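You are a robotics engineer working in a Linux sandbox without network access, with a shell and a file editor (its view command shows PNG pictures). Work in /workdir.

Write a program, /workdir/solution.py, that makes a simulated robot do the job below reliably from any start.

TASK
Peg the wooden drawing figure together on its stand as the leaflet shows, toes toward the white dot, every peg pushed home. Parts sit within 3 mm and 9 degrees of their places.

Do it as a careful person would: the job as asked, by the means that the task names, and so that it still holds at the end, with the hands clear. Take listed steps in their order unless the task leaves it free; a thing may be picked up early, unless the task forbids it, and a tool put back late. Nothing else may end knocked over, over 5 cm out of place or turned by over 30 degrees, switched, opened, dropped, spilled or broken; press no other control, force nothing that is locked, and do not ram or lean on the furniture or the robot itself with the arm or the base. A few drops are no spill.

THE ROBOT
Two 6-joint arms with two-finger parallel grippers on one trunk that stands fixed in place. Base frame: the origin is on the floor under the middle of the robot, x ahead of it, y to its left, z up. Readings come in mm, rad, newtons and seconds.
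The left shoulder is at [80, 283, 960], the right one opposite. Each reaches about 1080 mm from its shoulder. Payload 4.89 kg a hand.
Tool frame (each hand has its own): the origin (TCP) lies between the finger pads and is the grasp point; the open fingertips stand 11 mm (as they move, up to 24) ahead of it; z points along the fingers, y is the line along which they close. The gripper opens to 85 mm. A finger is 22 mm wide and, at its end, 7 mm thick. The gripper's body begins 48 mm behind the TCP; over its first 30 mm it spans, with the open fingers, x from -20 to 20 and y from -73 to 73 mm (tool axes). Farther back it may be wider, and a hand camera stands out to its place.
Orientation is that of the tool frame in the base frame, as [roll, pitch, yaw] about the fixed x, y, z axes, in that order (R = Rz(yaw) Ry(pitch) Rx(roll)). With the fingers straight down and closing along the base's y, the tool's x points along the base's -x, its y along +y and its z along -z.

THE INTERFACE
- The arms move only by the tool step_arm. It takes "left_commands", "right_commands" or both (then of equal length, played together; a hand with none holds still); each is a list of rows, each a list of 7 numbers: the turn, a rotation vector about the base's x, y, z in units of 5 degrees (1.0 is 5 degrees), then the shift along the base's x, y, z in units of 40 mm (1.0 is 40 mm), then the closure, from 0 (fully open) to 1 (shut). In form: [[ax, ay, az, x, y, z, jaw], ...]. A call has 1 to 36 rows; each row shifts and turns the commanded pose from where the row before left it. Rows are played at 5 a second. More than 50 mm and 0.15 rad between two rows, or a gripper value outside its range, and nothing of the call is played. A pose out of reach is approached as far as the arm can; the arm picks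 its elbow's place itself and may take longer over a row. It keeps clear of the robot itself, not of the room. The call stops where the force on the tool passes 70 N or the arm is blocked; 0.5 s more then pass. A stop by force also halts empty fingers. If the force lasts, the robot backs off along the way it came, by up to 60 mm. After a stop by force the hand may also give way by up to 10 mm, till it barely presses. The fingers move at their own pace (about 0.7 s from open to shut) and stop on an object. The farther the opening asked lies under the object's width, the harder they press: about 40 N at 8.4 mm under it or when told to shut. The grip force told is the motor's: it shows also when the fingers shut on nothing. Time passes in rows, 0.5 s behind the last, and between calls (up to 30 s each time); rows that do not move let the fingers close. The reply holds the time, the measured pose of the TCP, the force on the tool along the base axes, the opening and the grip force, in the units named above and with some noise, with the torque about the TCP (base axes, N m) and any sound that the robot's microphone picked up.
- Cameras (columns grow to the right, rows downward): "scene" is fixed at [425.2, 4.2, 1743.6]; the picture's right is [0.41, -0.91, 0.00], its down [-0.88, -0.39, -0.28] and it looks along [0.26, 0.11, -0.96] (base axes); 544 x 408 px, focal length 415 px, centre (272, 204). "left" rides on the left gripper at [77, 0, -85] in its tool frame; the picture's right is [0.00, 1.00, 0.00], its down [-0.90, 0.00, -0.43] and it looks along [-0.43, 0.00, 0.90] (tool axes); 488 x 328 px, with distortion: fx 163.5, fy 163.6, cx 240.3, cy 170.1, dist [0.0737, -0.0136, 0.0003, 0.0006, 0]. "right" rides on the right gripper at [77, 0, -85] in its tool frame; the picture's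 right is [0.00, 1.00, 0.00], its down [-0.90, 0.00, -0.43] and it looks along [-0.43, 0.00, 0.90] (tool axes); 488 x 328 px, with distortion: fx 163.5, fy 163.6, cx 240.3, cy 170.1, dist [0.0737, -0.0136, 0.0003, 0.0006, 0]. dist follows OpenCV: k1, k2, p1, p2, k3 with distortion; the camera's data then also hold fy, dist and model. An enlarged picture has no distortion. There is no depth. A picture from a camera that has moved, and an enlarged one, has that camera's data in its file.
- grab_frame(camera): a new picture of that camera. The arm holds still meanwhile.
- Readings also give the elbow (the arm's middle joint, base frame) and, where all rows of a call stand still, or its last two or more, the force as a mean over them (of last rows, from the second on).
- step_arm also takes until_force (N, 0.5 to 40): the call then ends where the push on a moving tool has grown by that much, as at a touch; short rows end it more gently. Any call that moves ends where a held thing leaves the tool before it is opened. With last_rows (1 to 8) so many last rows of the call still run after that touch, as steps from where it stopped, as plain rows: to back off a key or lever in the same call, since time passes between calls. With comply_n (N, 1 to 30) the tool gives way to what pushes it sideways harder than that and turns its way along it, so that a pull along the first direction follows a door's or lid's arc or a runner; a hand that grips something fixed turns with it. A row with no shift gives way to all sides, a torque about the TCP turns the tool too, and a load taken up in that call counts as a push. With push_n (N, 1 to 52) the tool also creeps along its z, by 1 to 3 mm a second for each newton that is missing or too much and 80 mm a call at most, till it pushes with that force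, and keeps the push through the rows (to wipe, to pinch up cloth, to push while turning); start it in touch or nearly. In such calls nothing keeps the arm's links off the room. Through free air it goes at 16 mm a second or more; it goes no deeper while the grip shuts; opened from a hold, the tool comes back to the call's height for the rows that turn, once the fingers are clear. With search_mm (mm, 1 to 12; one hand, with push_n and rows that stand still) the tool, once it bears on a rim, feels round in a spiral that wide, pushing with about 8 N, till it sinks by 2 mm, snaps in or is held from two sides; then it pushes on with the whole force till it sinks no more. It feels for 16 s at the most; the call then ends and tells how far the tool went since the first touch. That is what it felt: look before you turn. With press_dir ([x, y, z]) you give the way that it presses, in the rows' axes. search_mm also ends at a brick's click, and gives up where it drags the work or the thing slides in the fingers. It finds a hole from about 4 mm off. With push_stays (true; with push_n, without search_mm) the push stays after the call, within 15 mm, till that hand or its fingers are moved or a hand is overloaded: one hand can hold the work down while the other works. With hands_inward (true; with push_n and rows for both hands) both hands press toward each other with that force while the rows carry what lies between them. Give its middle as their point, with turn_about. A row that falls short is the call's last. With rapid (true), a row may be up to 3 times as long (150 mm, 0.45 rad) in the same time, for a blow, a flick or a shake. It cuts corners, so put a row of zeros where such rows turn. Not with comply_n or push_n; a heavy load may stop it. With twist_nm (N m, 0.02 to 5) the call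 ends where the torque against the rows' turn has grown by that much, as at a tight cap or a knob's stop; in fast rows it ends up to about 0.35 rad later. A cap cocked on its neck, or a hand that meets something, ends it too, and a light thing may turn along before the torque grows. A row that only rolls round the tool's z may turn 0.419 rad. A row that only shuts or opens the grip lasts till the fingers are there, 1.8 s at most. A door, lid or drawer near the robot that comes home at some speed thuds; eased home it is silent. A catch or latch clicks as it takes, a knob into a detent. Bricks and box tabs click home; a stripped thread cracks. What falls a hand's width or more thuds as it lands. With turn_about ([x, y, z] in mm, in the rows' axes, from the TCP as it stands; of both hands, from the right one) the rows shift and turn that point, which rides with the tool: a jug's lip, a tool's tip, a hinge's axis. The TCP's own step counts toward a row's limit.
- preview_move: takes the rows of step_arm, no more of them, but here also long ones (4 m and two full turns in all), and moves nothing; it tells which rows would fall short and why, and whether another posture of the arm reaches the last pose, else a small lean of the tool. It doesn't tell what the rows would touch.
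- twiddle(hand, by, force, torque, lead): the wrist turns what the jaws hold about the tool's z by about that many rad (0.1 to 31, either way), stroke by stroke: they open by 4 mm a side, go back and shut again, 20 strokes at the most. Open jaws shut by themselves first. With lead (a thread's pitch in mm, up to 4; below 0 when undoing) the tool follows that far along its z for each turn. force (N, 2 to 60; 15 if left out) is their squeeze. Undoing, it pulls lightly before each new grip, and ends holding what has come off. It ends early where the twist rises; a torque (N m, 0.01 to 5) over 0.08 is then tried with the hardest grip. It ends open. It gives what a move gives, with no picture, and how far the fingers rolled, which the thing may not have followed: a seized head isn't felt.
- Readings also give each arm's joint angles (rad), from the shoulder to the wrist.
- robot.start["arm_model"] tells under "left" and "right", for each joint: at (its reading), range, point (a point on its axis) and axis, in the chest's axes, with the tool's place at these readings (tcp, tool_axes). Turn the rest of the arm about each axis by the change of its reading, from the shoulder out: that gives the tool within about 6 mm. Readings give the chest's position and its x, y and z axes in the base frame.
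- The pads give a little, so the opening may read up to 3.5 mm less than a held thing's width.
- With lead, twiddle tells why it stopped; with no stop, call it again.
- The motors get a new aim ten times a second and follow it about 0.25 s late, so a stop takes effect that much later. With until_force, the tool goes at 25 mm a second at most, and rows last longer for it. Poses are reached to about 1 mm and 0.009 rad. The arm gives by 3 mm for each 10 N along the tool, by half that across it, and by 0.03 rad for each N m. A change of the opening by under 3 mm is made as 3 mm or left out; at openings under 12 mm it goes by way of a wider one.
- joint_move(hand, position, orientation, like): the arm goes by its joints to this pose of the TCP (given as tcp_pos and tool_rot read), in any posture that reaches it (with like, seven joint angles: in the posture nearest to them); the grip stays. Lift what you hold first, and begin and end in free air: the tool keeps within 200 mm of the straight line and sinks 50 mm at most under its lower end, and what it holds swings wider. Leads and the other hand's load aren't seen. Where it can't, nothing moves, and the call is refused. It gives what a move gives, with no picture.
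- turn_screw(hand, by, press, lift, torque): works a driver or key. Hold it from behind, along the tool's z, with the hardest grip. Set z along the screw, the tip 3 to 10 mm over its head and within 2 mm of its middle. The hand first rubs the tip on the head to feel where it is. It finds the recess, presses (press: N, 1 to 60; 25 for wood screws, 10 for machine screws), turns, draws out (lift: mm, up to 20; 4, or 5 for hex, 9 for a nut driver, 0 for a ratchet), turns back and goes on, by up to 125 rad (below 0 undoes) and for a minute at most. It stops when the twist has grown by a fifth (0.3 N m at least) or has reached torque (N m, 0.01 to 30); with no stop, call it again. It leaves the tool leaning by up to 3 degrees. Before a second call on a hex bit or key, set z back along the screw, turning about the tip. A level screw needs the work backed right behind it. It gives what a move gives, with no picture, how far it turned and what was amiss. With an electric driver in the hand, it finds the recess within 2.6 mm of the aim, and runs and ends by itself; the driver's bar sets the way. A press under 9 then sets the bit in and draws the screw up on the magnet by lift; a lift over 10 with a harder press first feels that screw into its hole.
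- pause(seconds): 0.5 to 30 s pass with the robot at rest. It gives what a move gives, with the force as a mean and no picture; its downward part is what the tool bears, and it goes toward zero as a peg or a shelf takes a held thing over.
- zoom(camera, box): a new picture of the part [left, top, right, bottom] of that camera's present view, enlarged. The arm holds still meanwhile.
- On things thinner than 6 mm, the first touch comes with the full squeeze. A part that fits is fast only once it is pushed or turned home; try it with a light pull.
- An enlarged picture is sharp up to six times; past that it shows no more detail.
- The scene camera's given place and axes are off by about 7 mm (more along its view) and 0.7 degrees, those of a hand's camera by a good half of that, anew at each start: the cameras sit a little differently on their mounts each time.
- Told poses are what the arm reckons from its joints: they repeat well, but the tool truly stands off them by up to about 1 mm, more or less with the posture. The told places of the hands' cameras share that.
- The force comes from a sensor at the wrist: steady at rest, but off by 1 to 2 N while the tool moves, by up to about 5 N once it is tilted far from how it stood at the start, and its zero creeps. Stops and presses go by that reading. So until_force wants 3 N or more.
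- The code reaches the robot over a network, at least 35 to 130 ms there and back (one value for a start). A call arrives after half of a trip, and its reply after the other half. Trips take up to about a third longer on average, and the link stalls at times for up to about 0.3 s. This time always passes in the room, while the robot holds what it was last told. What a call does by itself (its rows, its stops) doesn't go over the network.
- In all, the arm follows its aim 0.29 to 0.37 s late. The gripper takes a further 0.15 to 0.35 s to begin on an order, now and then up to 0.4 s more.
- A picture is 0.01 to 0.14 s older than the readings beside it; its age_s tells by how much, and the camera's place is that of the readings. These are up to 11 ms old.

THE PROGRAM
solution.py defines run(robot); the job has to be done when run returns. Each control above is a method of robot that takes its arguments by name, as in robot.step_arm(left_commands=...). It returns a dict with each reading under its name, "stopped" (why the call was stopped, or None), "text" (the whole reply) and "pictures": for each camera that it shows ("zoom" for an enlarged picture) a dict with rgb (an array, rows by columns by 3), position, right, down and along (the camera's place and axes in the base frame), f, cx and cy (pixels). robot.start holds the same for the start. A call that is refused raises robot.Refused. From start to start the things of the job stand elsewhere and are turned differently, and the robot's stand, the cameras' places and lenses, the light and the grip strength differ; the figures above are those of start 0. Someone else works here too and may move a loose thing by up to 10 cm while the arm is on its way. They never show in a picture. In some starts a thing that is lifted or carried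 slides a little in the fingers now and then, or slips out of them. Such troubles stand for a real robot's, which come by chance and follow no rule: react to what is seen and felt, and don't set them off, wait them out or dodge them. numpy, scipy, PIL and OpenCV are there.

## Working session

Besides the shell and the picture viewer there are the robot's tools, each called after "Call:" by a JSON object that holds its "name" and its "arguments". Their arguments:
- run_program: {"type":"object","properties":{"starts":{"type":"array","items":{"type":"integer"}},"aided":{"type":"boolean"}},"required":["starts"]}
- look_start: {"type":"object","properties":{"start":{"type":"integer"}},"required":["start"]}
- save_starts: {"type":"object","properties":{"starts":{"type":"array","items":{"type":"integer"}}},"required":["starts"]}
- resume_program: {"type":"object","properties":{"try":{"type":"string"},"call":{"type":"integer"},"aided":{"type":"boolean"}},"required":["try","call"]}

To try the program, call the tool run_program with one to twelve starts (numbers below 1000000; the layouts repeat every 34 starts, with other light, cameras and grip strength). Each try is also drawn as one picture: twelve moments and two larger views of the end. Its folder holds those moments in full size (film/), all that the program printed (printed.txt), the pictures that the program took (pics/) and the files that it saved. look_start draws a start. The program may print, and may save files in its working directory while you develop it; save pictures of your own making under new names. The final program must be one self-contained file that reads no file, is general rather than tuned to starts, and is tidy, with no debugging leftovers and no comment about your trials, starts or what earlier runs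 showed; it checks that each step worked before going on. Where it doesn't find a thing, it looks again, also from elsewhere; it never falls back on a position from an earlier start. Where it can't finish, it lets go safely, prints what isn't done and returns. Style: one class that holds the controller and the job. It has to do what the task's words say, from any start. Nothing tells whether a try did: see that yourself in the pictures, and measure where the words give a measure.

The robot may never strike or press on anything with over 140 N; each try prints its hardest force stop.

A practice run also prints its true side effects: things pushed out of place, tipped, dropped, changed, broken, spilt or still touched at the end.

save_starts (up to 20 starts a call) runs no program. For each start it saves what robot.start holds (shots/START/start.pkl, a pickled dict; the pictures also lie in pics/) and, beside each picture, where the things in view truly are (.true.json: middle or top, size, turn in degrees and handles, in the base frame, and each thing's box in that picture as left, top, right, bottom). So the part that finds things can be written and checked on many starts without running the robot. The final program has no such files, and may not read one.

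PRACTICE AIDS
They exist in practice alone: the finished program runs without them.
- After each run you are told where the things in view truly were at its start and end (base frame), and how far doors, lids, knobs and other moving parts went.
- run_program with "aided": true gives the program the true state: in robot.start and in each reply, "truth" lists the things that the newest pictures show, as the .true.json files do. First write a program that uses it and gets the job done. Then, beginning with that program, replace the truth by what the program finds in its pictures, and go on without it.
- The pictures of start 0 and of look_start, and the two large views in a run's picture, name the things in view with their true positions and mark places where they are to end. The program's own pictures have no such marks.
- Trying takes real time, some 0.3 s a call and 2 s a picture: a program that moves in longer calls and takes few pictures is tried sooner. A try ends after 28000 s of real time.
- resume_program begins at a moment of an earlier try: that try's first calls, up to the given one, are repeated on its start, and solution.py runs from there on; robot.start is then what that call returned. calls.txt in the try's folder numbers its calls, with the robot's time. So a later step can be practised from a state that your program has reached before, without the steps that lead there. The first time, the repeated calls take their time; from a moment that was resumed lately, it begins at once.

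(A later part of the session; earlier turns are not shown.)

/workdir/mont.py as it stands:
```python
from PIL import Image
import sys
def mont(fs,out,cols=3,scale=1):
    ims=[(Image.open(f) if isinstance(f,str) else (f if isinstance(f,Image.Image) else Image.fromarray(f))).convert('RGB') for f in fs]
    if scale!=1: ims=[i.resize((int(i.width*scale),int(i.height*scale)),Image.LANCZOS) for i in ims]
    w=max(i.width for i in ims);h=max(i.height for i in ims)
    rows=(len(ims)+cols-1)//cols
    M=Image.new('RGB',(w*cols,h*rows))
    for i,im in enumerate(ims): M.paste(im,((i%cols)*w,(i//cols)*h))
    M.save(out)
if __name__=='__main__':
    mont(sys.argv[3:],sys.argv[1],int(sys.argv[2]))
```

```bash
cd /workdir/dev; cat p6_plan.py; sed -n 1,250p p7_job.py
```

```text
    # ------------------------------------------------------------ choosing grips

    def site(self, part, pose, room=None, way_out=Z):
        """A place to take the part from or to bring it to; it comes and goes along way_out."""
        if part.shape.fold == 0 and abs(pose[2, 2]) < 0.98:
            pose = pose @ spin(np.arctan2(pose[2, 1], pose[2, 0]) * Z)
        return SimpleNamespace(poses=pose @ part.shape.turns, way_out=way_out, room=room or self.room(but=[part]))

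    def reach_costs(self, hand, holds, site):
        """For each hold: what it costs to have the part so at the site (inf: it can't be done), and in which turn."""
        tools = (site.poses[None] @ holds.tool[:, None]).reshape(-1, 4, 4)
        widths = np.repeat(np.ceil(holds.width / 2) * 2 - 1, len(site.poses))
        stages = [(0, 0, PLAY), (0, 0, 0), (BACK_OFF, 0, PLAY), (0, LIFT, 0), (12, 0, PLAY), (28, 0, PLAY), (0, 10, 0)]
        first, slack = inverse(hand, tools)
        least = 10.0 * (slack > 0.03)
        for back, lift, play in stages:
            rows = np.flatnonzero(least > TIGHT)
            if not len(rows):
                break
            q, left = inverse(hand, shift(lift * site.way_out) @ tools[rows] @ shift(-back * Z))
            slack[rows] = np.minimum(slack[rows], left)
            least[rows] *= (left > 0.03) & (np.abs(q - first[rows]).max(1) < 0.7)
            for width in np.unique(widths[rows]):
                some = (least[rows] > TIGHT) & (widths[rows] == width)
                if some.any():
                    least[rows[some]] = np.minimum(least[rows[some]], self.clearance(
                        hand, q[some], min(width + play, OPEN), site.room, enough=10.0))
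        costs = np.where(least > TIGHT, 3 / np.maximum(least, TIGHT) + ramp(slack, 0.3, 0), np.inf).reshape(-1, len(site.poses))
        return costs.min(1), site.poses[costs.argmin(1)]

    def best_grip(self, part, source, target, holds=None):
        """The cheapest grip in which one hand can take the part at the source, if any, and leave it at the target."""
        best = SimpleNamespace(part=part, cost=np.inf)
        for first, hand in itertools.product(range(0, len(self.holds[part.kind]), 60), SIDE):
            some = (holds[hand] if holds else self.holds[part.kind])[first:first + 60]
            some = some[some.cost + 0.9 < best.cost]
            if not len(some):
                continue
            picks, sources = self.reach_costs(hand, some, source) if source else (0 * some.cost, some.tool)
            rows = np.flatnonzero(some.cost + picks + 0.4 < best.cost)
            places, targets = self.reach_costs(hand, some[rows], target)
            totals = some.cost[rows] + picks[rows] + places
            if totals.min(initial=np.inf) < best.cost:
                k = totals.argmin()
                best = SimpleNamespace(part=part, cost=totals[k], hand=hand, hold=some[rows[k]], site=target,
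                                       source=sources[rows[k]], target=targets[k])
        return best

    def distrust(self, grip):
        """Makes the holds that are like a failed one dearer, so that the next try differs."""
        holds = self.holds[grip.part.kind]
        alike = angle_between(holds.tool[:, :3, 2], grip.hold.tool[:3, 2]) < rad(20)
        alike &= norm(holds.tool[:, :3, 3] - grip.hold.tool[:3, 3]) < 6
        self.holds[grip.part.kind] = repriced(holds, 1.5 * alike)

    def hold_costs(self, part, site):
        """For each hand, what each of the holds costs at the site."""
        batches = np.array_split(self.holds[part.kind], len(self.holds[part.kind]) // 200 + 1)
        return {hand: np.concatenate([self.reach_costs(hand, holds, site)[0] for holds in batches]) for hand in SIDE}

    def usable_holds(self, part, site):
        """For each hand, the holds in which it can have the part at the site."""
        return {hand: repriced(self.holds[part.kind], costs) for hand, costs in self.hold_costs(part, site).items()}

    def ways_to_rest(self, part, target):
        """The ways in which the part can rest on its way to the target, if any; the best first.

        For each: the direction that points up, a cost for unsteadiness, and the holds in which it can go on.
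        """
        shape, holds = part.shape, self.holds[part.kind]
        clear = np.array([clear_of_ground(shape, holds, up) for up in shape.rests])
        unsteady = np.array([0 if lies_steady(shape, up) else 40 if abs(up[2]) > 0.75 else 4 for up in shape.rests])
        direct = self.hold_costs(part, target) if target else {hand: 0 * holds.cost for hand in SIDE}
        indirect = np.inf
        for _ in range(3):
            onward = holds.cost + np.minimum(np.minimum(*direct.values()), indirect)
            prices = unsteady + np.where(clear, onward, np.inf).min(1)
            indirect = REGRIP + np.where(clear, prices[:, None], np.inf).min(0)
        return [(shape.rests[k], unsteady[k],
                 {hand: repriced(holds[clear[k]], np.minimum(direct[hand], indirect)[clear[k]]) for hand in SIDE})
                for k in np.argsort(prices) if np.isfinite(prices[k])]

    def resting_places(self, part, up, count):
        """Up to count poses in which the part could rest so, and the room round each; handy ones come oftener."""
        spots = apply(self.board, grid(np.arange(-140, 111, 10), np.arange(-350, 351, 10), [0]))
        points = np.concatenate([apply(body.T, body.shape.skin) for body in without(part, self.bodies())])
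        space = cKDTree(points[:, :2]).query(spots[:, :2])[0] - 0.6 * part.shape.radius
        odds = np.clip(space, 0, 40) ** 2 * np.exp(-norm(spots - [700, self.board[1, 3], self.table]) / 150) + 1e-9
        poses = spin(self.random.uniform(0, 2 * np.pi, (count, 1)) * Z) @ swing(up, Z) @ shift(-part.shape.centre)
        height = ((part.shape.centre - part.shape.corners) @ up).max()
        poses = shift(self.random.choice(spots, count, p=odds / odds.sum()) + height * Z) @ poses
        spaces = cKDTree(points).query(apply(poses, part.shape.skin[::3]))[0].min(1)
        return zip(poses[spaces > 10], spaces[spaces > 10])

    def plan_rest(self, part, source, holds, target=None):
        """A grip that lays the part down somewhere else, so that it can best go on from there; or None."""
        room, options = self.room(but=[part]), []
        for up, unsteady, onward in self.ways_to_rest(part, target):
            least = unsteady + min(some.cost.min(initial=np.inf) for some in onward.values())
            fitting = {hand: some[clear_of_ground(part.shape, some, up)][:60] for hand, some in holds.items()}
            for pose, space in self.resting_places(part, up, 120 * any(map(len, fitting.values()))):
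                if sum(cost < least + 15 for cost, _, _ in options) > 7:
                    break
                rest = self.site(part, pose, room)
                grip = self.best_grip(part, source, rest, fitting)
                if np.isfinite(grip.cost):
                    later = self.best_grip(part, None, rest, onward).cost
                    options.append((grip.cost + unsteady + min(later, 200) + 30 / space, len(options), grip))
        return min(options)[2] if options else None

    def plan_detour(self, part, target):
        """A grip that gets the part, or one that is in its way, into a better place; or None."""
        source = self.site(part, part.T)
        grip = self.plan_rest(part, source, self.usable_holds(part, source), target)
        neighbours = sorted(without(part, self.loose), key=lambda other: norm(middle(other) - middle(part)))
        for count, other in enumerate(neighbours[:3 * (grip is None)], 1):
            cleared = self.site(part, part.T, self.room(but=[part, *neighbours[:count]]))
            if grip is None and any(map(len, self.usable_holds(part, cleared).values())):
                source = self.site(other, other.T)
                grip = self.plan_rest(other, source, self.usable_holds(other, source))
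        return grip

    def open_sockets(self, kind, parent):
        """Where on the figure parts of a kind are still missing: (the parts that take the pegs, the pose)."""
        parents = [body for body in self.figure if body.kind == parent]
        facing = next((body for body in self.figure if body.kind == "chest"), self.stand).T
        if kind == "pelvis":
            sockets = [(parents, astride(parents, facing))]
        else:
            numbers = (1, 2) if kind == "upper arm" else (0, 1) if kind == "foot" else (0,)
            mouths = [(body, body.T @ body.shape.sockets[k]) for body in parents for k in numbers]
            sockets = [([body], frame((swing(facing[:3, 2], mouth[:3, 2]) @ facing)[:3, :3], mouth[:3, 3]))
                       for body, mouth in mouths]
        return [(bodies, T) for bodies, T in sockets
                if all(norm(body.T[:3, 3] - T[:3, 3]) > 10 for body in self.figure if body.kind == kind)]

    def choose(self, kind, parent):
        """The part of this kind to take next, its socket and the grip, such that its twin gets in, too.

        A chest or a hand that cannot be brought there the right way round is pegged in anyhow and turned later.
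        """
        parts, sockets = [part for part in self.loose if part.kind == kind], self.open_sockets(kind, parent)
        sources, options = [self.site(part, part.T) for part in parts], []
        for (i, part), (j, (parents, socket)) in itertools.product(enumerate(parts), enumerate(sockets)):
            target, later = self.site(part, socket, way_out=socket[:3, 2]), 0
            grip = self.best_grip(part, sources[i], target)
            if kind in ("chest", "hand") and not np.isfinite(grip.cost):
                target.poses, later = socket @ ANY_TURN, 10
                grip = self.best_grip(part, sources[i], target)
            grip.parents, grip.site, grip.place = parents, target, socket
            if len(parts) == len(sockets) == 2 and np.isfinite(grip.cost):
                twin, other = parts[1 - i], sockets[1 - j][1]
                beside = self.site(twin, other, self.room(but=parts, extra=[thing(kind, socket)]), other[:3, 2])
                later += min(self.best_grip(twin, sources[1 - i], beside).cost, 20)
            options.append((min(grip.cost, 60) + later, len(options), grip))
        return min(options)[2]

    def grip_in_place(self, part):
        """A grip in which a part of the figure can be brought from how it sits to its place."""
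        place, parents = self.socket(part.grip), part.grip.parents
        source, target = (self.site(part, pose, way_out=place[:3, 2]) for pose in (part.T, place))
        grips = []
        for turn in part.shape.turns:
            source.poses, target.poses = part.T @ turn[None], place @ turn[None]
            grips.append(self.best_grip(part, source, target))
        grip = min(grips, key=lambda one: one.cost)
        grip.parents, grip.place = parents, place
        return grip

    # ------------------------------------------------------------ close looks

    def eye(self, hand):
        return (self.tool(hand) @ self.mount(hand))[:3, 3]

    def close_up(self, hand, bodies, around=None, within=45.0, margin=10.0, most=2):
        """A picture of the bodies, or of as much of them as lies so near to the point around."""
        points = np.concatenate([apply(body.T, thinned(body.shape.skin, 5)) for body in bodies])
        if around is not None:
            points = points[norm(points - around) < within]
        return self.photo(hand, (points[:, None] + margin * np.r_[np.eye(3), -np.eye(3)]).reshape(-1, 3), 6.0, most)

    def go_and_watch(self, hand, targets, axis, subjects, good=(), tried=(), distances=(150, 200, 270), steep=0.35):
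        """Takes the camera to where it sees the targets from the side of the axis.

        The new view is to add most to the good views, and to be none of the tried ones over again.
        """
        centre = (targets.min(0) + targets.max(0)) / 2
        spots = grid(rad(np.arange(0, 360, 15)), rad([5, 17, 30, 43, 58]), distances)
        ways = bearing(spots[:, 0], spots[:, 1])
        eyes = centre + spots[:, 2:] * ways
        knowledge = (np.eye(3) - ways[:, :, None] * ways[:, None]) * (distances[0] / spots[:, 2, None, None]) ** 2
        for way in (unit(view.T[:3, 3] - centre) for view in good):
            knowledge += np.eye(3) - np.outer(way, way)
        costs = np.sqrt(np.trace(inv(knowledge + 0.05 * np.eye(3)), axis1=1, axis2=2)) * (1.2 if good else 0.2)
        for view in tried:
            costs += 4 * ramp(angle_between(ways, view.T[:3, 3] - centre), rad(40), rad(20))
        costs += 2 * (ways @ axis - steep) ** 2 + 1.5 * ramp(eyes[:, 2] - self.table, 110, 60)
        other = OTHER[hand]
        costs += 2.5 * (sight_clearance(eyes, targets, *arm_balls(other, self.joints(other), self.gap(other))) < 0.5).mean(1)
        tree = self.room(but=subjects).cloud.coarse
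        lines = centre + np.linspace(0.15, 1, 40)[:, None] * (eyes - centre)[:, None]
        costs += 1.5 * ramp(tree.query(lines, distance_upper_bound=10)[0].min(1), 10, 3)
        roomy = tree.query(eyes, distance_upper_bound=50)[0] > 40
        keep = np.argsort(costs + 9 * ~roomy + 2 * ramp(norm(eyes - [60, 420 * SIDE[hand], 960]), 950, 1100))[:150]
        return self.go_to_first(hand, self.vantages(hand, eyes[keep], costs[keep], targets, (0, -22, 22), self.gap(hand))[0], 14)

    def carried_by(self, body):
        """The body and all of the figure that rests on it."""
        bodies = [body]
        for other in self.figure[1:]:
            if any(among(parent, bodies) for parent in other.grip.parents):
                bodies.append(other)
        return bodies

    def play_in_figure(self, shifts=1.5):
        """For fit: how the stand may slide, and how each part may wobble on its peg."""
        groups = [(self.figure, leeway([0.1, 0.1, 0.3], [shifts, shifts, 0.6]), ORIGIN)]
        below_hips = ("foot", "shin", "thigh")
        for body in self.figure[1:]:
            bodies = [one for one in self.carried_by(body) if (one.kind in below_hips) == (body.kind in below_hips)]
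            aside = 1.0 if body.kind == "pelvis" else 0.2
            turns = [0.7, 0.7, 0.01 if body.shape.fold == 0 else 2.5 if body.kind in ("chest", "hand") else 0.7]
            groups.append((bodies, leeway(turns, [aside, aside, 0.3], body.T[:3, :3]), ORIGIN))
        return groups

    def fit_scene(self, views, part, turns=3.0, shifts=1.5, reaches=(4, 3, 2, 1.5, 1, 0.7, 0.5)):
        """Fits the figure and one more part to the views; the first view sets the frame."""
        fit(self.play_in_figure() + [loosely(part, turns, shifts)], views, reaches, self.bodies(),
            [([view], leeway(0.08, 0.7)) for view in views[1:]])

    def held_part(self, hand):
        """The part in the hand, at its present pose."""
        part, seat = self.held[hand]
        part.T = self.tool(hand) @ seat
        return part

    def note_seat(self, hand):
        part = self.held[hand][0]
        self.held[hand] = (part, inv(self.tool(hand)) @ part.T)

    def find_in_hand(self, grip, views):
        """Fits the held part to the views; it counts as having slid only where they speak clearly for that."""
        part, tool = self.held_part(grip.hand), self.tool(grip.hand)
        if self.gap(grip.hand) < 3:
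            raise Setback(f"the {part.kind} slipped out of the {grip.hand} hand")
        group, before = ([part], leeway([3, 6, 3], [2, 0.5, 2], tool[:3, :3]), grip.hold.contact), part.T

        def rated():
            met, seen = evidence(part, views, self.bodies(), 0.5).sum(0)
            slid = norm(apply(part.T, part.shape.corners) - apply(before, part.shape.corners)).max()
            return met - 0.6 * (seen - met) - 14 * ramp(slid, 1.5, 4), met / (seen + 5), part.T

        found = [rated()]
        fit([group], views, (3, 2, 1.5, 1, 0.7), self.bodies())
        found.append(rated())
        if found[1][1] < 0.6:
            for turn, x, z in grid(rad(np.r_[-80:81:10]), (-6, 0, 6), (-5, 0, 5, 10)):
                if abs(turn) + np.hypot(x, z) / 10 < 1.5:
                    twist = np.r_[turn * tool[:3, 1], tool[:3, :3] @ [x, 0, z]]
                    part.T = nudged(before, twist, point(before, grip.hold.contact))
                    fit([group], views, (3.5, 2.5, 1.5, 1), self.bodies())
                    found.append(rated())
        part.T = max(found[:1] + [entry for entry in found if entry[1] > 0.35], key=lambda entry: entry[0])[2]
        self.note_seat(grip.hand)
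        self.log("held", grip, views, before)

    # ------------------------------------------------------------ taking and leaving

    def roomy_opening(self, grip, tool):
        """The opening that leaves the fingers most room at this pose of the tool, both inside and out."""
        room, q = self.room(but=[grip.part]), inverse(grip.hand, tool @ shift(-np.outer([0, 10, 25], Z)))[0]
        openings = np.minimum(grip.hold.width + np.array([16, 12, 9, 7, PLAY]), OPEN)
        outside = np.array([self.clearance(grip.hand, q, opening, room).min() for opening in openings])
        return openings[np.argmax(outside > np.minimum(outside.max() - 0.3, (openings - grip.hold.width) / 2))]

    def go_before(self, grip):
        """Takes the open hand to where its straight way to the part begins."""
        hand, goal = grip.hand, grip.part.T @ grip.hold.tool
        opening = self.roomy_opening(grip, goal)
        self.travel(OTHER[hand], PARKED)
        if self.gap(hand) > opening + 3:
            self.set_fingers(hand, opening)
        self.travel(hand, inverse(hand, goal @ shift(-BACK_OFF * Z))[0])
        self.set_fingers(hand, opening)
        self.rest()

    def get_hold(self, grip):
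        """Goes straight to the part and shuts the fingers on it; if that fails, draws back and tells so."""
        hand, part, opening = grip.hand, grip.part, self.gap(grip.hand)
        goal = part.T @ grip.hold.tool
        back_off = goal @ shift(-BACK_OFF * Z)
        self.arrive(hand, back_off)
        blocked = self.line(hand, goal, 6, until_force=5)
        if not blocked:
            self.arrive(hand, goal)
            self.set_fingers(hand, 0)
            self.rest()
        if blocked or not -4.5 < self.gap(hand) - grip.hold.width < 2.5 or self.gap(hand) < 3:
            self.log("miss", blocked, self.gap(hand), grip.hold.width)
            self.distrust(grip)
            self.set_fingers(hand, max(opening, self.gap(hand) + PLAY))
            self.line(hand, back_off, 8)
            return False
        self.held[hand], self.grip = (part, inv(self.tool(hand)) @ part.T), grip
        return True

    def shows(self, hand, part, turns, shifts, reaches):
        """Fits the loose part to a close look; tells whether that bears it out."""
        view = self.close_up(hand, [part])
        self.log("before", part)
        fit([loosely(part, turns, shifts)], [view], reaches, self.bodies())
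        met, seen = evidence(part, [view], self.bodies(), 0.6)[0]
        self.log("look", part, view, met / (seen + 5))
        return met > 0.72 * (seen - 5)

    def take(self, grip):
        """Picks the part up, after a look whether it is still there."""
        hand, part = grip.hand, grip.part
        part.T = grip.source
        self.go_before(grip)
        if not self.shows(hand, part, 2, 1, (2, 1.5, 1, 0.7)) and norm(middle(part) - self.doubted) > 3:
            self.doubted = middle(part)
            self.lose(part)
            raise Setback(f"the {part.kind} is not where it was")
        if not self.get_hold(grip):
            self.lose(part)
            raise Setback(f"the {hand} hand did not get hold of the {part.kind}")
        self.forget(part)
        if self.line(hand, shift(LIFT * Z) @ self.tool(hand), 5):
            raise Setback(f"the {part.kind} could not be lifted")

    def lose(self, part):
        self.forget(part)
        self.last_seen.append(middle(part))

    def carry(self, grip):
        """Brings the held part to over its target; if it has slid on the way, the target is chosen anew."""
        hand, room = grip.hand, self.room()
        for _ in range(3):
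            seat = self.held[hand][1]
            q, slack = inverse(hand, shift(np.outer([45, 32, LIFT], grip.site.way_out)) @ grip.target @ inv(seat))
            roomy = (slack > 0.05) & (self.clearance(hand, q, self.gap(hand), room, self.load(hand)) > 8)
            self.travel(hand, q[roomy.argmax() if roomy.any() else -1])
            self.rest()
            self.find_in_hand(grip, [self.close_up(hand, [self.held_part(hand)], margin=14)])
            if self.sits_as_planned(grip):
                return
            again = self.best_grip(grip.part, None, grip.site, self.present_hold(grip))
            if not np.isfinite(again.cost):
                break
            grip.hold, grip.target = again.hold, again.target
        raise Setback(f"the {grip.part.kind} has slid too far in the fingers")

    def sits_as_planned(self, grip):
        change = grip.hold.tool @ self.held[grip.hand][1]
        return norm(turn_between(np.eye(4), change)) < rad(7) and norm(point(change, grip.hold.contact) - grip.hold.contact) < 3

    def present_hold(self, grip):
        """The one way in which the part is held now, for each hand's list of holds."""
        holds, seat = self.holds[grip.part.kind][:1].copy(), self.held[grip.hand][1]
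        holds[0] = inv(seat), self.gap(grip.hand) + 0.5, point(inv(seat), point(inv(grip.hold.tool), grip.hold.contact)), 0
        return {grip.hand: holds, OTHER[grip.hand]: holds[:0]}

    def let_go(self, grip):
        hand = grip.hand
        self.held_part(hand)
        self.set_fingers(hand, self.roomy_opening(grip, self.tool(hand)))
        self.held[hand] = None
        self.line(hand, self.tool(hand) @ shift(-BACK_OFF * Z), 6)
        self.rest()

    def lay_down(self, grip):
        """Puts the held part down at the grip's target, on the board."""
        self.carry(grip)
        hand, part = grip.hand, grip.part
        goal = grip.target @ inv(self.held[hand][1])
        self.arrive(hand, shift(6 * Z) @ goal, 8)
        self.line(hand, shift(0.2 * Z) @ goal, 1.5, until_force=3)
        self.let_go(grip)
        self.loose.append(part)
        if not lies_steady(part.shape, grip.target[2, :3]) or not self.shows(hand, part, 6, 3, (4, 3, 2, 1, 0.7)):
            self.lose(part)

    # ------------------------------------------------------------ pegging

    def look_at_joint(self, grip, hands):
        centre = self.socket(grip)[:3, 3] + 8 * grip.site.way_out
        return [self.close_up(hand, self.figure + [grip.part], centre, *((45, 8, 2) if hand == grip.hand else (85, 8, 4)))
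                for hand in hands]

    def socket(self, grip):
        """Where the part belongs, by the present poses of the parts that take it."""
        place = grip.parents[0].T @ grip.offset
        return place if len(grip.parents) == 1 else astride(grip.parents, place)

    def misfit(self, grip):
        """How the part stands off its socket: sideways at the peg's tip, outward, and turned."""
        off = inv(self.socket(grip)) @ grip.part.T
        turn = angle_between(off[:3, 2], Z) if grip.part.shape.fold == 0 else norm(turn_between(np.eye(4), off))
        return norm(point(off, -PEG * Z)[:2]), off[2, 3], turn

    def sight(self, grip):
        """Measures the held part against its socket, from as many sides as it takes."""
        hand, part, watcher = grip.hand, self.held_part(grip.hand), OTHER[grip.hand]
        socket = self.socket(grip)
        views = useful = self.look_at_joint(grip, [hand])
        for _ in range(3):
            if not self.go_and_watch(watcher, apply(socket, JOINT), socket[:3, 2], grip.parents, useful, views[1:]):
                break
            views = views + self.look_at_joint(grip, [watcher])
            self.find_in_hand(grip, views)
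            self.fit_scene(views, part)
            self.note_seat(hand)
            scene = self.bodies() + [part]
            proofs = [sum(evidence(body, views, scene, 0.5) for body in bodies) for bodies in ([part], grip.parents)]
            good = [(proof[:, 0] > 12) & (proof[:, 0] > 0.55 * proof[:, 1]) for proof in proofs]
            useful = list(itertools.compress(views, good[0] & good[1]))
            self.log("sight", grip, views, proofs)
```

```bash
cd /workdir/dev; sed -n 251,600p p7_job.py
```

```text
            rays = unit(np.array([view.T[:3, 3] for view in views]) - socket[:3, 3])
            if all(norm(cross(rays[some][:, None], rays[some])).max(initial=0) > 0.5 for some in good):
                return
        if len(views) > 1 and not good[1].any():
            self.figure_in_doubt = True
        if not any(view.hand == watcher for view in useful):
            raise Setback(f"the {part.kind} and its hole cannot be made out")

    def seated(self, grip):
        """The tool's pose at which the held part is in its socket."""
        return self.socket(grip) @ inv(self.held[grip.hand][1])

    def measure(self, grip):
        """Fits the held part and the figure anew, from where the cameras are."""
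        self.rest()
        part = self.held_part(grip.hand)
        views = self.look_at_joint(grip, [grip.hand, OTHER[grip.hand]])
        self.fit_scene(views, part, 2, 1)
        self.note_seat(grip.hand)
        self.log("depth", grip, views)

    def feel_in(self, grip):
        """Lets the wrist feel a foot's square peg into its sharp-edged slot, and push it down."""
        hand = grip.hand
        self.arrive(hand, shift((PEG + 0.6) * Z) @ self.seated(grip), 5)
        self.rest()
        unloaded = self.force(hand)
        self.note(self.robot.step_arm(**{hand + "_commands": [[0, 0, 0, 0, 0, 0, 1]] * 3},
                                      push_n=8, search_mm=2, press_dir=[0, 0, -1]))
        self.ease_off(hand, unloaded)

    def push_home(self, grip):
        """Pushes the held part into its socket; if its peg is not well in then, draws it back and tells so."""
        hand, axis = grip.hand, self.socket(grip)[:3, 2]
        beyond = 1.6 if axis[2] > 0.95 else 0.9
        self.arrive(hand, shift((PEG + 2.5) * axis) @ self.seated(grip), 5)
        for force in (4, 8):
            if grip.part.kind == "foot" and force == 4:
                self.feel_in(grip)
            else:
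                self.line(hand, shift(-beyond * axis) @ self.seated(grip), 1.6, until_force=force)
            self.measure(grip)
            aside, out, _ = self.misfit(grip)
            if aside > 1.8 or not 0.9 + 0.5 * (axis[2] < 0.95) < out < 7:
                break
        if aside < 1.8 and -1.5 < out < 5.5:
            return True
        self.line(hand, shift((LIFT - max(out, 0)) * axis) @ self.tool(hand), 3)
        return False

    def skew(self, trunk):
        """How far the pelvis or the chest is turned away from facing as the stand does."""
        across = self.stand.T[:2, :2].T @ trunk.T[:2, 0]
        return np.arctan(across[1] / across[0])

    def square_up(self, grip):
        """With the held part pegged in, turns the pelvis or the chest to face as the stand does."""
        if grip.part.kind not in ("pelvis", "chest", "upper arm", "forearm", "hand"):
            return
        trunk = next((body for body in self.figure if body.kind == "chest"), grip.part)
        for _ in range(2):
            self.log("square", np.degrees(self.skew(trunk)))
            if not rad(1) < abs(self.skew(trunk)) < rad(12):
                break
            motion = nudged(np.eye(4), np.r_[-self.skew(trunk) * Z, 0, 0, 0], trunk.T[:3, 3])
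            self.line(grip.hand, motion @ self.tool(grip.hand), 1.5)
            for body in self.carried_by(trunk):
                body.T = motion @ body.T
            self.measure(grip)

    def peg_in(self, grip):
        """Brings the held part to the figure, pegs it in and lets go."""
        hand, part = grip.hand, grip.part
        self.carry(grip)
        grip.offset, part.reseats = inv(grip.parents[0].T) @ grip.target, 0
        for _ in range(3):
            self.arrive(hand, shift(17 * grip.site.way_out) @ self.seated(grip), 8)
            self.sight(grip)
            at_rest = [body.T for body in self.figure]
            if self.push_home(grip):
                return self.leave_in_figure(grip, at_rest)
        raise Setback(f"the {part.kind} does not go into its hole")

    def leave_in_figure(self, grip, at_rest):
        """Lets go of the pegged part and sees how it sits.

        All may stay as it is, or the figure may spring back to the poses at_rest and the part drop home.
        """
        part, bodies, found = grip.part, self.figure + [grip.part], []
        self.square_up(grip)
        self.let_go(grip)
        views = self.look_at_joint(grip, [grip.hand, OTHER[grip.hand]])
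        for sprung_back in (False, True):
            if sprung_back:
                put(self.figure, at_rest)
                part.T = self.socket(grip)
            self.fit_scene(views, part)
            met, seen = sum(evidence(body, views, self.bodies() + [part], 0.5).sum(0) for body in bodies)
            found.append((met - 0.6 * (seen - met), [body.T for body in bodies]))
        put(bodies, max(found, key=lambda entry: entry[0])[1])
        if part.shape.fold:
            homes = grip.place @ part.shape.turns
            turn = inv(grip.target) @ homes[norm(turn_between(grip.target, homes)).argmin()]
            grip.offset = grip.offset @ turn
        aside, out, _ = self.misfit(grip)
        sureness = match(part, views, self.bodies(), 0.5)
        self.log("seat", grip, views, sureness, found[1][0] - found[0][0])
        self.figure_in_doubt |= sureness < 0.45 or aside > 2.5 or out > 8
        part.grip = grip
        self.figure.append(part)
        self.amiss += [] if self.sits_well(part) else [part]

    def sits_well(self, part):
        """Whether the part sits home in its place; for a hand, also whether the chest faces the right way."""
        aside, out, turn = self.misfit(part.grip)
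        skews = [abs(self.skew(body)) for body in self.figure if body.kind == "chest" and part.kind == "hand"]
        return aside < 2.5 and out < 1.5 and turn < rad(6) and max(skews, default=0) < rad(4)

    def reseat(self, part):
        """Grips a part of the figure that sits amiss, turns it to its place and pushes it home."""
        self.log("RESEAT", part.kind)
        part.reseats += 1
        grip = self.grip_in_place(part)
        self.log("grip", grip)
        if not np.isfinite(grip.cost):
            raise Setback(f"there is no way to grip the {part.kind} in the figure")
        hand, part.T, at_rest = grip.hand, grip.source, [body.T for body in without(part, self.figure)]
        grip.offset, part.grip = inv(grip.parents[0].T) @ grip.target, grip
        self.go_before(grip)
        if not self.get_hold(grip):
            self.figure_in_doubt = True
            raise Setback(f"the {hand} hand did not get hold of the {part.kind} in the figure")
        self.figure, self.amiss = without(part, self.figure), without(part, self.amiss)
        out, axis = self.misfit(grip)[1], grip.site.way_out
        self.line(hand, shift(out * axis) @ self.seated(grip), 3, part.T[:3, 3])
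        self.line(hand, shift(-0.7 * axis) @ self.seated(grip), 1.5, until_force=6)
        self.go_and_watch(OTHER[hand], apply(grip.target, JOINT), axis, grip.parents, self.look_at_joint(grip, [hand]))
        self.measure(grip)
        self.leave_in_figure(grip, at_rest)

    # ------------------------------------------------------------ checking the figure

    def free_hands(self):
        return [hand for hand in SIDE if self.held[hand] is None]

    def follow_stand(self):
        """Makes sure where the stand is, and moves the figure with it."""
        centre, views = self.stand.T[:3, 3], []
        region = np.stack([centre[:2] - 200, centre[:2] + 200])
        for hand in (self.free_hands() * 4)[:4]:
            self.travel(OTHER[hand], PARKED)
            if self.go_and_watch(hand, centre + 130 * CIRCLE[::4], Z, self.figure, (), views, (330, 400), steep=0.8):
                views.append(self.photo(hand, centre + 180 * CIRCLE, 3.0, 4))
                if match(self.stand, views[-1:], self.figure, 1.2) > 0.6:
                    return
                stand = find_stand(views[-1], region, centre[2])
                if stand is not None:
                    fit([loosely(stand, [0.01, 0.01, 5], [3, 3, 0.01])], views[-1:], (3, 2, 1))
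                    motion = stand.T @ inv(self.stand.T)
                    for body in self.figure:
                        body.T = motion @ body.T
        if not views or match(self.stand, views, self.figure, 1.2) < 0.4:
            raise Setback("the stand cannot be made out")

    def look_over(self, bodies, views, distances):
        """Adds to the views one of the bodies from another side, and fits the figure to them all."""
        points = np.concatenate([apply(body.T, thinned(body.shape.skin, 12)) for body in bodies])
        targets = thinned(points, np.ptp(points, axis=0).max() / 4)
        hands = self.free_hands()[::-1 if len(views) % 2 else 1]
        hand = next((hand for hand in hands if self.go_and_watch(hand, targets, Z, self.figure, views, views, distances)), None)
        if hand:
            views.append(self.close_up(hand, bodies, most=9))

    def fit_figure(self, views):
        fit(self.play_in_figure(), views, (5, 4, 3, 2, 1.5, 1, 0.7), self.bodies(),
            [([view], leeway(0.06, 0.5)) for view in views])

    def is_there(self, part, views):
        """Whether the figure's part shows in the views or, failing that, in close looks from other sides."""
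        close = []
        for _ in range(4):
            met, seen = evidence(part, views + close, self.bodies(), 0.7).T
            self.log("there", part.kind, met.round(), seen.round())
            if (met > 0.55 * seen + 10).any() and met.sum() > 0.4 * seen.sum():
                return True
            if len(close) == 3 or met.sum() < 0.2 * (seen.sum() - 150):
                break
            self.look_over([part], close, CLOSE)
            self.fit_figure(views + close)
        return met.sum() > 0.4 * seen.sum()

    def inspect(self):
        """Looks the figure over from several sides; what is not on it any more counts as missing again."""
        self.follow_stand()
        views, gone = [], []
        for _ in range(3):
            self.look_over(self.figure, views, FAR)
        if len(views) < 2:
            raise Setback("the figure cannot be seen from enough sides")
        self.fit_figure(views)
        for part in self.figure[:0:-1]:
            if len(self.carried_by(part)) == 1 and not self.is_there(part, views):
                self.figure = without(part, self.figure)
                gone.append(part)
        self.log("inspect", views, gone)
        self.last_seen += [middle(part) for part in gone[:1]]
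        self.figure_in_doubt = False
        return views

    def check_hands(self, views):
        """Adds close looks at the figure's hands, which turn freely on their pegs, to the views of the whole."""
        for part in [body for body in self.figure if body.kind == "hand"]:
            close = []
            for _ in range(2):
                self.look_over([part], close, CLOSE)
            self.fit_figure(views + close)
            self.log("seat", part.grip, close, match(part, close, self.bodies(), 0.5))
            self.amiss += [] if self.sits_well(part) or among(part, self.amiss) else [part]

    def ill_seated(self):
        """The parts of the figure that were seen to sit amiss and still do."""
        return [part for part in self.amiss if among(part, self.figure) and not self.sits_well(part)]

    def to_reseat(self):
        return [part for part in self.ill_seated() if part.reseats < 3 and len(self.carried_by(part)) == 1]

    # ------------------------------------------------------------ the job

    def next_step(self):
        placed = [body.kind for body in self.figure]
        return next(((kind, parent) for kind, count, parent in STEPS if placed.count(kind) < count), None)

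    def find_missing(self, needed):
        """Looks for parts that went missing; gives up only if none of the needed kind turns up."""
        while self.last_seen:
            around = self.last_seen.pop()
            if self.missing():
                self.search(around)
        for _ in range(3):
            if needed in self.missing():
                self.search()
        if not any(part.kind == needed for part in self.loose):
            raise LookupError(f"no {needed} was found")

    def add(self, kind, parent):
        """Pegs one part of the kind into the figure, or first puts one where it can be gripped for that."""
        self.find_missing(kind)
        grip = self.choose(kind, parent)
        self.log("grip", grip)
        if np.isfinite(grip.cost):
            self.take(grip)
            self.peg_in(grip)
        else:
            detour = self.plan_detour(grip.part, grip.site)
            self.log("detour", detour)
            if detour is None:
                self.lose(grip.part)
                raise Setback(f"there is no way to grip the {kind}")
            self.take(detour)
            self.lay_down(detour)

    def put_aside(self, hand):
        """Lays down what the hand holds, if it still holds it."""
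        self.rest()
        part = self.held_part(hand)
        if self.gap(hand) < 3:
            self.held[hand] = None
            self.lose(part)
            self.figure_in_doubt |= norm(middle(part)[:2] - self.stand.T[:2, 3]) < 160
            return
        if self.figure_in_doubt:
            self.inspect()
        self.travel(OTHER[hand], PARKED)
        self.find_in_hand(self.grip, [self.close_up(hand, [self.held_part(hand)], margin=14)])
        grip = self.plan_rest(part, None, self.present_hold(self.grip))
        if grip is None:
            raise Setback(f"there is no place to put the {part.kind} down")
        self.lay_down(grip)

    def withdraw(self):
        """Gets both hands empty and out of the way."""
        for hand in SIDE:
            if self.held[hand]:
                self.put_aside(hand)
        for hand in sorted(SIDE, key=lambda one: -norm(self.tool(one)[:2, 3])):
            self.travel(hand, PARKED)

    def advance(self):
        """Does the next thing that is to do; tells whether the figure stands whole and checked."""
        if any(self.held.values()):
            self.withdraw()
        elif self.board is None:
            self.withdraw()
            self.survey(self.calibrate())
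        elif self.figure_in_doubt:
            self.inspect()
        elif self.to_reseat():
            self.reseat(self.to_reseat()[0])
        elif self.next_step():
            self.add(*self.next_step())
        else:
            self.check_hands(self.inspect())
            return not (self.next_step() or self.to_reseat())
        return False

    def work(self):
        """Builds the figure, taking setbacks as they come, and leaves with empty hands."""
        trouble, most_placed, in_vain = None, 0, 0
        while in_vain < PATIENCE:
            try:
                if self.advance():
                    trouble = None
                    break
            except LookupError as error:
                trouble = error
                break
            except (Setback, self.robot.Refused) as error:
                trouble = error
                self.log("SETBACK", error)
            in_vain = 0 if len(self.figure) > most_placed else in_vain + 1
            most_placed = max(most_placed, len(self.figure))
            self.log("step")
        for _ in range(3):
            try:
                self.withdraw()
                break
            except (Setback, self.robot.Refused) as error:
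                trouble = trouble or error
        placed = [body.kind for body in self.figure]
        left = [kind for kind, count, _ in STEPS for _ in range(count - placed.count(kind))]
        left += [f"setting the {part.kind} right" for part in self.ill_seated()]
        if left or trouble:
            print(f"Not done: {', '.join(left) or 'the last check'} ({trouble or 'no way was found'}).")
        else:
            print("The figure stands whole on its stand.")


def run(robot):
    Builder(robot).work()
```

```bash
cd /workdir; du -sh runs shots pics; du -sh runs/* | sort -h | tail -5; ls runs | wc -l; cat solution.py; cat dev/exp.py; cat dev/build.sh; cat dev/t_mc.py; df -h . /tmp; free -m
```

```text
58G	runs
98M	shots
5.5M	pics
3.9G	runs/025_start16
4.1G	runs/025_start15
4.3G	runs/025_start13
5.0G	runs/025_start18
5.1G	runs/025_start19
70
import sys; sys.path.insert(0,'/workdir/dev')
from exp import *
def run(robot):
    fresh(robot).work()
from debug import *
sys.path.insert(0,'/workdir')
from mont import mont
def off(A,B): return np.r_[np.degrees(turn_between(A,B)),B[:3,3]-A[:3,3]]
def local(A,B): M=inv(A)@B; return np.r_[np.degrees(turn_between(np.eye(4),M)),M[:3,3]]
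def tilt(T): return int(np.degrees(np.arccos(np.clip(T[2,2],-1,1))))
def fm(v,n=1): return '['+' '.join(f'{x:.{n}f}' for x in np.ravel(v))+']'
def describe(g):
    if g is None or not np.isfinite(g.cost): return 'none'
    H=g.hold; lean=np.degrees(np.arccos(np.clip(-H.tool[2,2],-1,1))); c=point(inv(H.tool),H.contact)
    return f'{g.part.kind} at{fm(middle(g.part),0)} t{tilt(g.part.T)}>{tilt(g.target)} {g.hand[0]}{lean:.0f}/w{H.width:.0f}/d{fingertip(H.width)-c[2]:.0f}/x{c[0]:.0f}={g.cost:.1f}'
COUNT=[0]
def say(b,*a): print(f"{b.robot.n} t{b.readings['time']:.0f}",*a,file=open('log.txt','a'))
def pic(b,tag,views,bodies,centre,r=42):
    os.makedirs('dbg',exist_ok=True)
    ims=[draw(v,bodies,b.bodies(),crop=(centre,r,300)) for v in views]
    cv2.imwrite(f'dbg/{b.robot.n:04d}_{tag}.jpg',np.concatenate(ims,1)[...,::-1])
def log(b,what,*a):
    if what in('grip','detour'): say(b,what.upper(),describe(a[0]))
    elif what=='before': COUNT[0]=a[0].T
    elif what=='look':
        part,view,m=a; say(b,' ',what,f'{m:.2f}',fm(local(COUNT[0],part.T))); pic(b,what,[view],[part],middle(part))
    elif what=='held':
        g,views,T0=a; part=g.part
        if len(views)==1 or norm(local(T0,part.T))>4: say(b,' ',what,f'{match(part,views,b.bodies(),.5):.2f}',fm(local(T0,part.T)),f'gap {b.gap(g.hand)}'); pic(b,what,views,[part],middle(part))
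    elif what in('sight','depth','seat'):
        g,views=a[:2]; S=b.socket(g); extra=[fm(p,0) for p in a[2]] if what=='sight' else [str(x)[:17] if not isinstance(x,float) else round(x,2) for x in a[2:]]
        if what=='depth': extra.append(fm(b.readings[g.hand+'_force']))
        say(b,' ',what,fm(local(S,g.part.T)),*extra); pic(b,what,views,b.figure+[g.part],S[:3,3]+6*S[:3,2])
        if os.path.exists('/workdir/KEEP'): P(open(f'dbg/{b.robot.n:04d}_{what}.pkl','wb')).dump(([pack(v) for v in views],b.figure,g.part))
    elif what=='step':
        checkpoint(b,f'{b.robot.n}')
        if os.path.exists('/workdir/STOP'): raise SystemExit
    elif what=='inspect':
        views,gone=a; S=b.stand.T
        say(b,' inspect gone',[g.kind for g in gone],' '.join(f'{p.kind}:{match(p,views,b.bodies(),.7):.2f}' for p in b.figure))
        for p in b.figure[1:]:
            m=local(b.socket(p.grip),p.T); say(b,'    ',p.kind,fm(m),fm(point(inv(S),middle(p))))
        os.makedirs('dbg',exist_ok=True); c=np.mean([middle(p) for p in b.figure],0)
        cv2.imwrite(f'dbg/{b.robot.n:04d}_inspect.jpg',np.concatenate([draw(v,b.figure,b.bodies(),crop=(c,200,600)) for v in views],1)[...,::-1])
        P(open(f'dbg/{b.robot.n:04d}_inspect.pkl','wb')).dump(([pack(v) for v in views],b.figure,None))
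    else: say(b,' ',what,*[round(x,2) if isinstance(x,float) else str(x)[:90] for x in a])
Builder.log=log
def resume(robot,path):
    b=restore(robot,path)
    for k,v in dict(holds={kind: ways_to_hold(KIT[kind]) for kind, _, _ in STEPS},amiss=[],last_seen=[],doubted=ORIGIN,figure_in_doubt=False,grip=None).items():
        if not hasattr(b,k): setattr(b,k,v)
    return b
def fresh(robot): return Builder(Counted(robot))
cd /workdir/dev; cat p[1-9]_*.py > core.py
"""planner completeness: every kind in every resting way, random places"""
from exp import *
import glob
Builder.log=lambda *a:None
def last(run): return max(glob.glob(f'../runs/{run}/ck_*.pkl'),key=lambda f:int(f.split('_')[-1][:-4]))
def setup(b,fig,T0,S0,kind,rng):
    n=[k for k,x in enumerate(fig) if x.kind==kind]; n=n[rng.integers(len(n))]
    B=b.board[:3,3]
    M=shift([B[0]+rng.uniform(-115,70),B[1]+rng.uniform(-40,40),S0[2,3]])@spin(rng.uniform(0,7)*Z)@inv(S0)
    for o,T in zip(fig,T0): o.T=M@T
    b.figure=fig[:n]
def drop(b,kind,up,rng):
    sh=KIT[kind]; pts=np.concatenate([apply(x.T,x.shape.skin) for x in b.bodies()]); tree=cKDTree(pts)
    while True:
        p=b.board[:3,3]+[rng.uniform(-195,150),rng.uniform(-360,360),0]
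        T=spin(rng.uniform(0,7)*Z)@swing(up,Z)@shift(-sh.centre)
        p[2]=ground(b.board,b.stand,p[None])[0]
        T=shift(p-apply(T,sh.corners)[:,2].min()*Z)@T
        g=ground(b.board,b.stand,apply(T,sh.corners))
        if np.ptp(g)==0 and g[0]<b.board[2,3]+1 and tree.query(apply(T,sh.skin))[0].min()>8: return thing(kind,T)
def regrip(b,g):
    p=g.part; p.T=g.target; p.grip=g; homes=g.place@p.shape.turns
    g.offset=inv(g.parents[0].T)@homes[norm(turn_between(g.target,homes)).argmin()]
    b.loose=[]; b.figure=b.figure+[p]
    return np.isfinite(b.grip_in_place(p).cost)
def trial(b,kind,parent,most=6):
    out=[]
    for k in range(most):
        g=b.choose(kind,parent)
        if np.isfinite(g.cost): return ''.join(out)+('+' if len(g.site.poses)==len(g.part.shape.turns) else 'T' if regrip(b,g) else 'T!')
        d=b.plan_detour(g.part,g.site)
        if d is None: out.append('x')
        else: d.part.T=d.target; out.append('d')
        if out[-2:]==['x','x']: break
    return ''.join(out)+'!'
if __name__=='__main__':
    rng=np.random.default_rng(int(sys.argv[1])); N=int(sys.argv[2])
    bs=[resume(None,last(r)) for r in ('025_start2','025_start13')]
    base=[(b,list(b.figure),[x.T.copy() for x in b.figure],b.stand.T.copy()) for b in bs]
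    for kind,_,parent in STEPS:
        if sys.argv[3:] and kind not in sys.argv[3:]: continue
        for up in KIT[kind].rests:
            t=time.time(); row=[]
            for k in range(N):
                b,fig,T0,S0=base[k%2]; b.loose=[]; setup(b,fig,T0,S0,kind,rng); b.loose=[drop(b,kind,up,rng)]
                row.append(trial(b,kind,parent))
            print(kind,fm(up,2),'steady' if lies_steady(KIT[kind],up) else 'wobbly',*row,f'{time.time()-t:.0f}s',flush=True)
Filesystem      Size  Used Avail Use% Mounted on
/dev/vda        252G   60G   22G  73% /
/dev/vda        252G   60G   22G  73% /
               total        used        free      shared  buff/cache   available
Mem:            3984         347        3683          13         155        3637
Swap:              0           0           0
```

```bash
cd /workdir; du -sh runs/025_start19/* | sort -h | tail -6; ls runs; cat dev/debug.py
```

```text
85M	runs/025_start19/ck_1746.pkl
85M	runs/025_start19/ck_1776.pkl
85M	runs/025_start19/ck_1802.pkl
85M	runs/025_start19/ck_1830.pkl
172M	runs/025_start19/pics
2.4G	runs/025_start19/dbg
002_start1
003_start1
004_start1
005_start1
006_start1
007_start5
008_start10
008_start13
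008_start3
008_start7
008_start8
008_start9
010_start0
010_start1
010_start11
010_start12
010_start13
010_start14
010_start15
010_start16
010_start18
010_start19
010_start2
010_start4
011_start1
011_start17
011_start6
011_start7
012_start1
013_start1
014_start1
015_start1
016_start1
017_start1
018_start1
019_start1
019_start17
019_start6
019_start7
020_start1
020_start17
020_start3
020_start6
020_start7
020_start9
021_start3
021_start6
021_start9
022_start1
022_start3
022_start7
022_start9
023_start3
024_start0
024_start10
024_start11
024_start2
024_start4
024_start8
025_start0
025_start10
025_start12
025_start13
025_start14
025_start15
025_start16
025_start18
025_start19
025_start2
025_start5
"""dev harness: records the calls, draws overlays"""
import os, sys, time, pickle
os.environ['OMP_NUM_THREADS']=os.environ['OPENBLAS_NUM_THREADS']='1'
import numpy as np, cv2
import core
from core import *
cv2.setNumThreads(1)
np.set_printoptions(suppress=True,precision=2,linewidth=170)
def draw(view,bodies,others=(),scale=1,crop=None,reach=None):
    im=view.image.copy(); im[view.free==0]=(im[view.free==0]*.6+[60,0,60]).astype(np.uint8)
    o=np.zeros(2)
    if crop is not None:
        c=project(view,crop[0][None])[0]; h=crop[1]*pixels_per_mm(view,crop[0]); scale=crop[2]/2/h; o=c-h
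    im=cv2.warpAffine(im,np.c_[np.eye(2)*scale,-o*scale],(crop[2],crop[2]) if crop is not None else (int(im.shape[1]*scale),int(im.shape[0]*scale)),flags=cv2.INTER_CUBIC)
    for b in bodies:
        rim=outline(b,view,list(bodies)+list(others))
        if rim is None: continue
        off,ql=find_edges(view,rim,max(.7,2/rim.scale)); good=(ql>.15)&(abs(off)<max(1,.35*rim.scale))
        for p,g in zip((project(view,rim.points)-o)*scale,good): cv2.circle(im,(int(p[0]*16),int(p[1]*16)),12,(0,255,255) if g else (255,0,255),-1,cv2.LINE_AA,4)
    return im
def pack(view):
    d=dict(vars(view)); d['image']=cv2.imencode('.png',view.image)[1]; d['free']=cv2.imencode('.png',view.free)[1]; return d
def unpack(d):
    v=SimpleNamespace(**d); v.image=cv2.imdecode(d['image'],-1); v.free=cv2.imdecode(d['free'],-1); return v
class Counted:
    """robot wrapper: counts the calls, logs them"""
    def __init__(s,robot,n=0): s.r=robot; s.n=n; s.start=robot.start; s.Refused=robot.Refused; s.log=open('calls.log','a')
    def __getattr__(s,k):
        f=getattr(s.r,k)
        def g(**kw):
            s.n+=1; r=f(**kw)
            if k!='zoom': print(s.n,k,{a:(len(v) if a.endswith('commands') else v) for a,v in kw.items()},r.get('time'),*[r.get(h+k) for h in SIDE if h+'_commands' in kw for k in('_tcp_pos','_force','_finger_gap','_tool_rot')],str(r.get('stopped'))[:110],file=s.log,flush=True)
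            if r.get('truth'): s.track(r['truth'])
            return r
        return g
    def track(s,truth):
        things=truth['things'] if isinstance(truth,dict) else truth
        known=s.__dict__.setdefault('known',[]); fresh=[]; used=[]
        for t in things:
            k=[u for u in known if u['name']==t['name'] and norm(np.subtract(u['centre'],t['centre']))<2.5 and not any(u is w for w in used)]
            (used.append(k[0]) if k else fresh.append(t))
        for t in fresh:
            k=sorted([u for u in known if u['name']==t['name'] and not any(u is w for w in used)],key=lambda u:norm(np.subtract(u['centre'],t['centre'])))
            twin=any(w in t['name'] for w in('foot','shin','thigh','arm','hand')) and sum(u['name']==t['name'] for u in known)<2
            if k and not (twin and norm(np.subtract(k[0]['centre'],t['centre']))>120):
                print(s.n,t['name'],k[0]['centre'],'->',t['centre'],'tilt',t['tilt'],'yaw',t['yaw'],file=open('truth.log','a')); k[0].update(t); used.append(k[0])
            else: known.append(dict(t)); used.append(known[-1]); print(s.n,'NEW',t['name'],t['centre'],file=open('truth.log','a'))
class P(pickle.Pickler):
    def persistent_id(s,o):
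        for k,v in KIT.items():
            if o is v: return k
class U(pickle.Unpickler):
    def persistent_load(s,k): return KIT[k]
def checkpoint(b,tag):
    d={k:v for k,v in vars(b).items() if k!='robot'}
    P(open(f'ck_{tag}.pkl','wb')).dump((d,b.robot.n if b.robot else 0)); print('ck',tag,b.robot.n,file=open('ck.txt','a'))
def restore(robot,path,cls=None):
    d,n=U(open(path,'rb')).load(); b=(cls or Builder).__new__(cls or Builder); vars(b).update(d)
    b.robot=Counted(robot,n) if robot else None
    return b
```

```bash
cd /workdir; rm -f KEEP; mkdir -p dev/keep; for r in 025_start2 025_start13; do f=$(ls runs/$r/ck_*.pkl | sort -t_ -k3 -n | tail -1); echo $f; mkdir -p dev/keep/$r; cp $f dev/keep/$r/; done
find runs/01[2-9]_* runs/02* -name 'ck_*.pkl' -delete; find runs/01[2-9]_* runs/02* -path '*dbg*' -name '*.pkl' -delete; sed -i "s#f'../runs/{run}/ck_\*.pkl'#f'/workdir/dev/keep/{run}/ck_*.pkl'#" dev/t_mc.py; du -sh runs; df -h . | tail -1; cat dev/t_mc3.py; cat dev/t_mc4.py
```

```text
runs/025_start2/ck_1138.pkl
runs/025_start13/ck_1383.pkl
5.9G	runs
/dev/vda        252G  7.7G   74G  10% /
from t_mc import *
import collections
b=resume(None,last('025_start2')); b.figure=b.figure[:1]; b.loose=[]
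kind=sys.argv[1]; H=b.holds[kind]; sh=KIT[kind]; print(len(H))
def feas(up,z0=None):
    ok=np.zeros(len(H),int)
    for yaw in range(0,360,45):
        T=spin(rad(yaw)*Z)@swing(up,Z)@shift(-sh.centre); T=shift([700,b.board[1,3]+90,b.board[2,3]-apply(T,sh.corners)[:,2].min()])@T
        p=thing(kind,T); s=b.site(p,T); ok+=sum(np.isfinite(b.reach_costs(h,H,s)[0]) for h in SIDE)>0
    return ok
def summary(m):
    c=collections.Counter((round(h.width),int(round(np.degrees(np.arccos(np.clip(-h.tool[2,2],-1,1)))/5)*5)) for h in H[m]); return dict(sorted(c.items()))
F={}
for k,up in enumerate(sh.rests):
    F[k]=feas(up); print(k,fm(up,2),lies_steady(sh,up),(F[k]>0).sum(),summary(F[k]>0))
print(np.array([[((F[i]>0)&(F[j]>0)).sum() for j in F] for i in F]))
if kind=='foot':
    T=b.stand.T@KIT['stand'].sockets[0]; s=b.site(thing(kind,T),T); ok=sum(np.isfinite(b.reach_costs(h,H,s)[0]) for h in SIDE)>0
    print('stand',summary(ok),[((F[i]>0)&ok).sum() for i in F])
from t_mc import *
import collections,copy
b=resume(None,last('025_start2')); b.figure=b.figure[:1]; b.loose=[]
kind='foot'; sh=KIT[kind]
def feas(H,up):
    best=np.full(len(H),np.inf)
    for yaw in range(0,360,45):
        T=spin(rad(yaw)*Z)@swing(up,Z)@shift(-sh.centre); T=shift([700,b.board[1,3]+90,b.board[2,3]-apply(T,sh.corners)[:,2].min()])@T
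        p=thing(kind,T); s=b.site(p,T)
        for h in SIDE: best=np.minimum(best,b.reach_costs(h,H,s)[0])
    return best
for cl in (Y,unit(Y+0.09*X),unit(Y-0.09*X)):
 for x in (0,2):
  for z in (4.5,6.5,8.5):
    s2=copy.copy(sh); s2.grips=[(9*Y+z*Z+x*X,cl,0)]; H=ways_to_hold(s2)
    a,c=feas(H,sh.rests[0]),feas(H,Z); m=np.isfinite(a+c)
    out=[]
    for h,u,v in zip(H[m],a[m],c[m]):
        k=point(inv(h.tool),h.contact); out.append(f'L{np.degrees(np.arccos(-h.tool[2,2])):.0f}/d{fingertip(h.width)-k[2]:.1f}/x{k[0]:.1f}:{h.cost:.1f}+{u:.1f}+{v:.1f}')
    print(fm(cl,2),x,z,len(H),*out[::2][:7])
```

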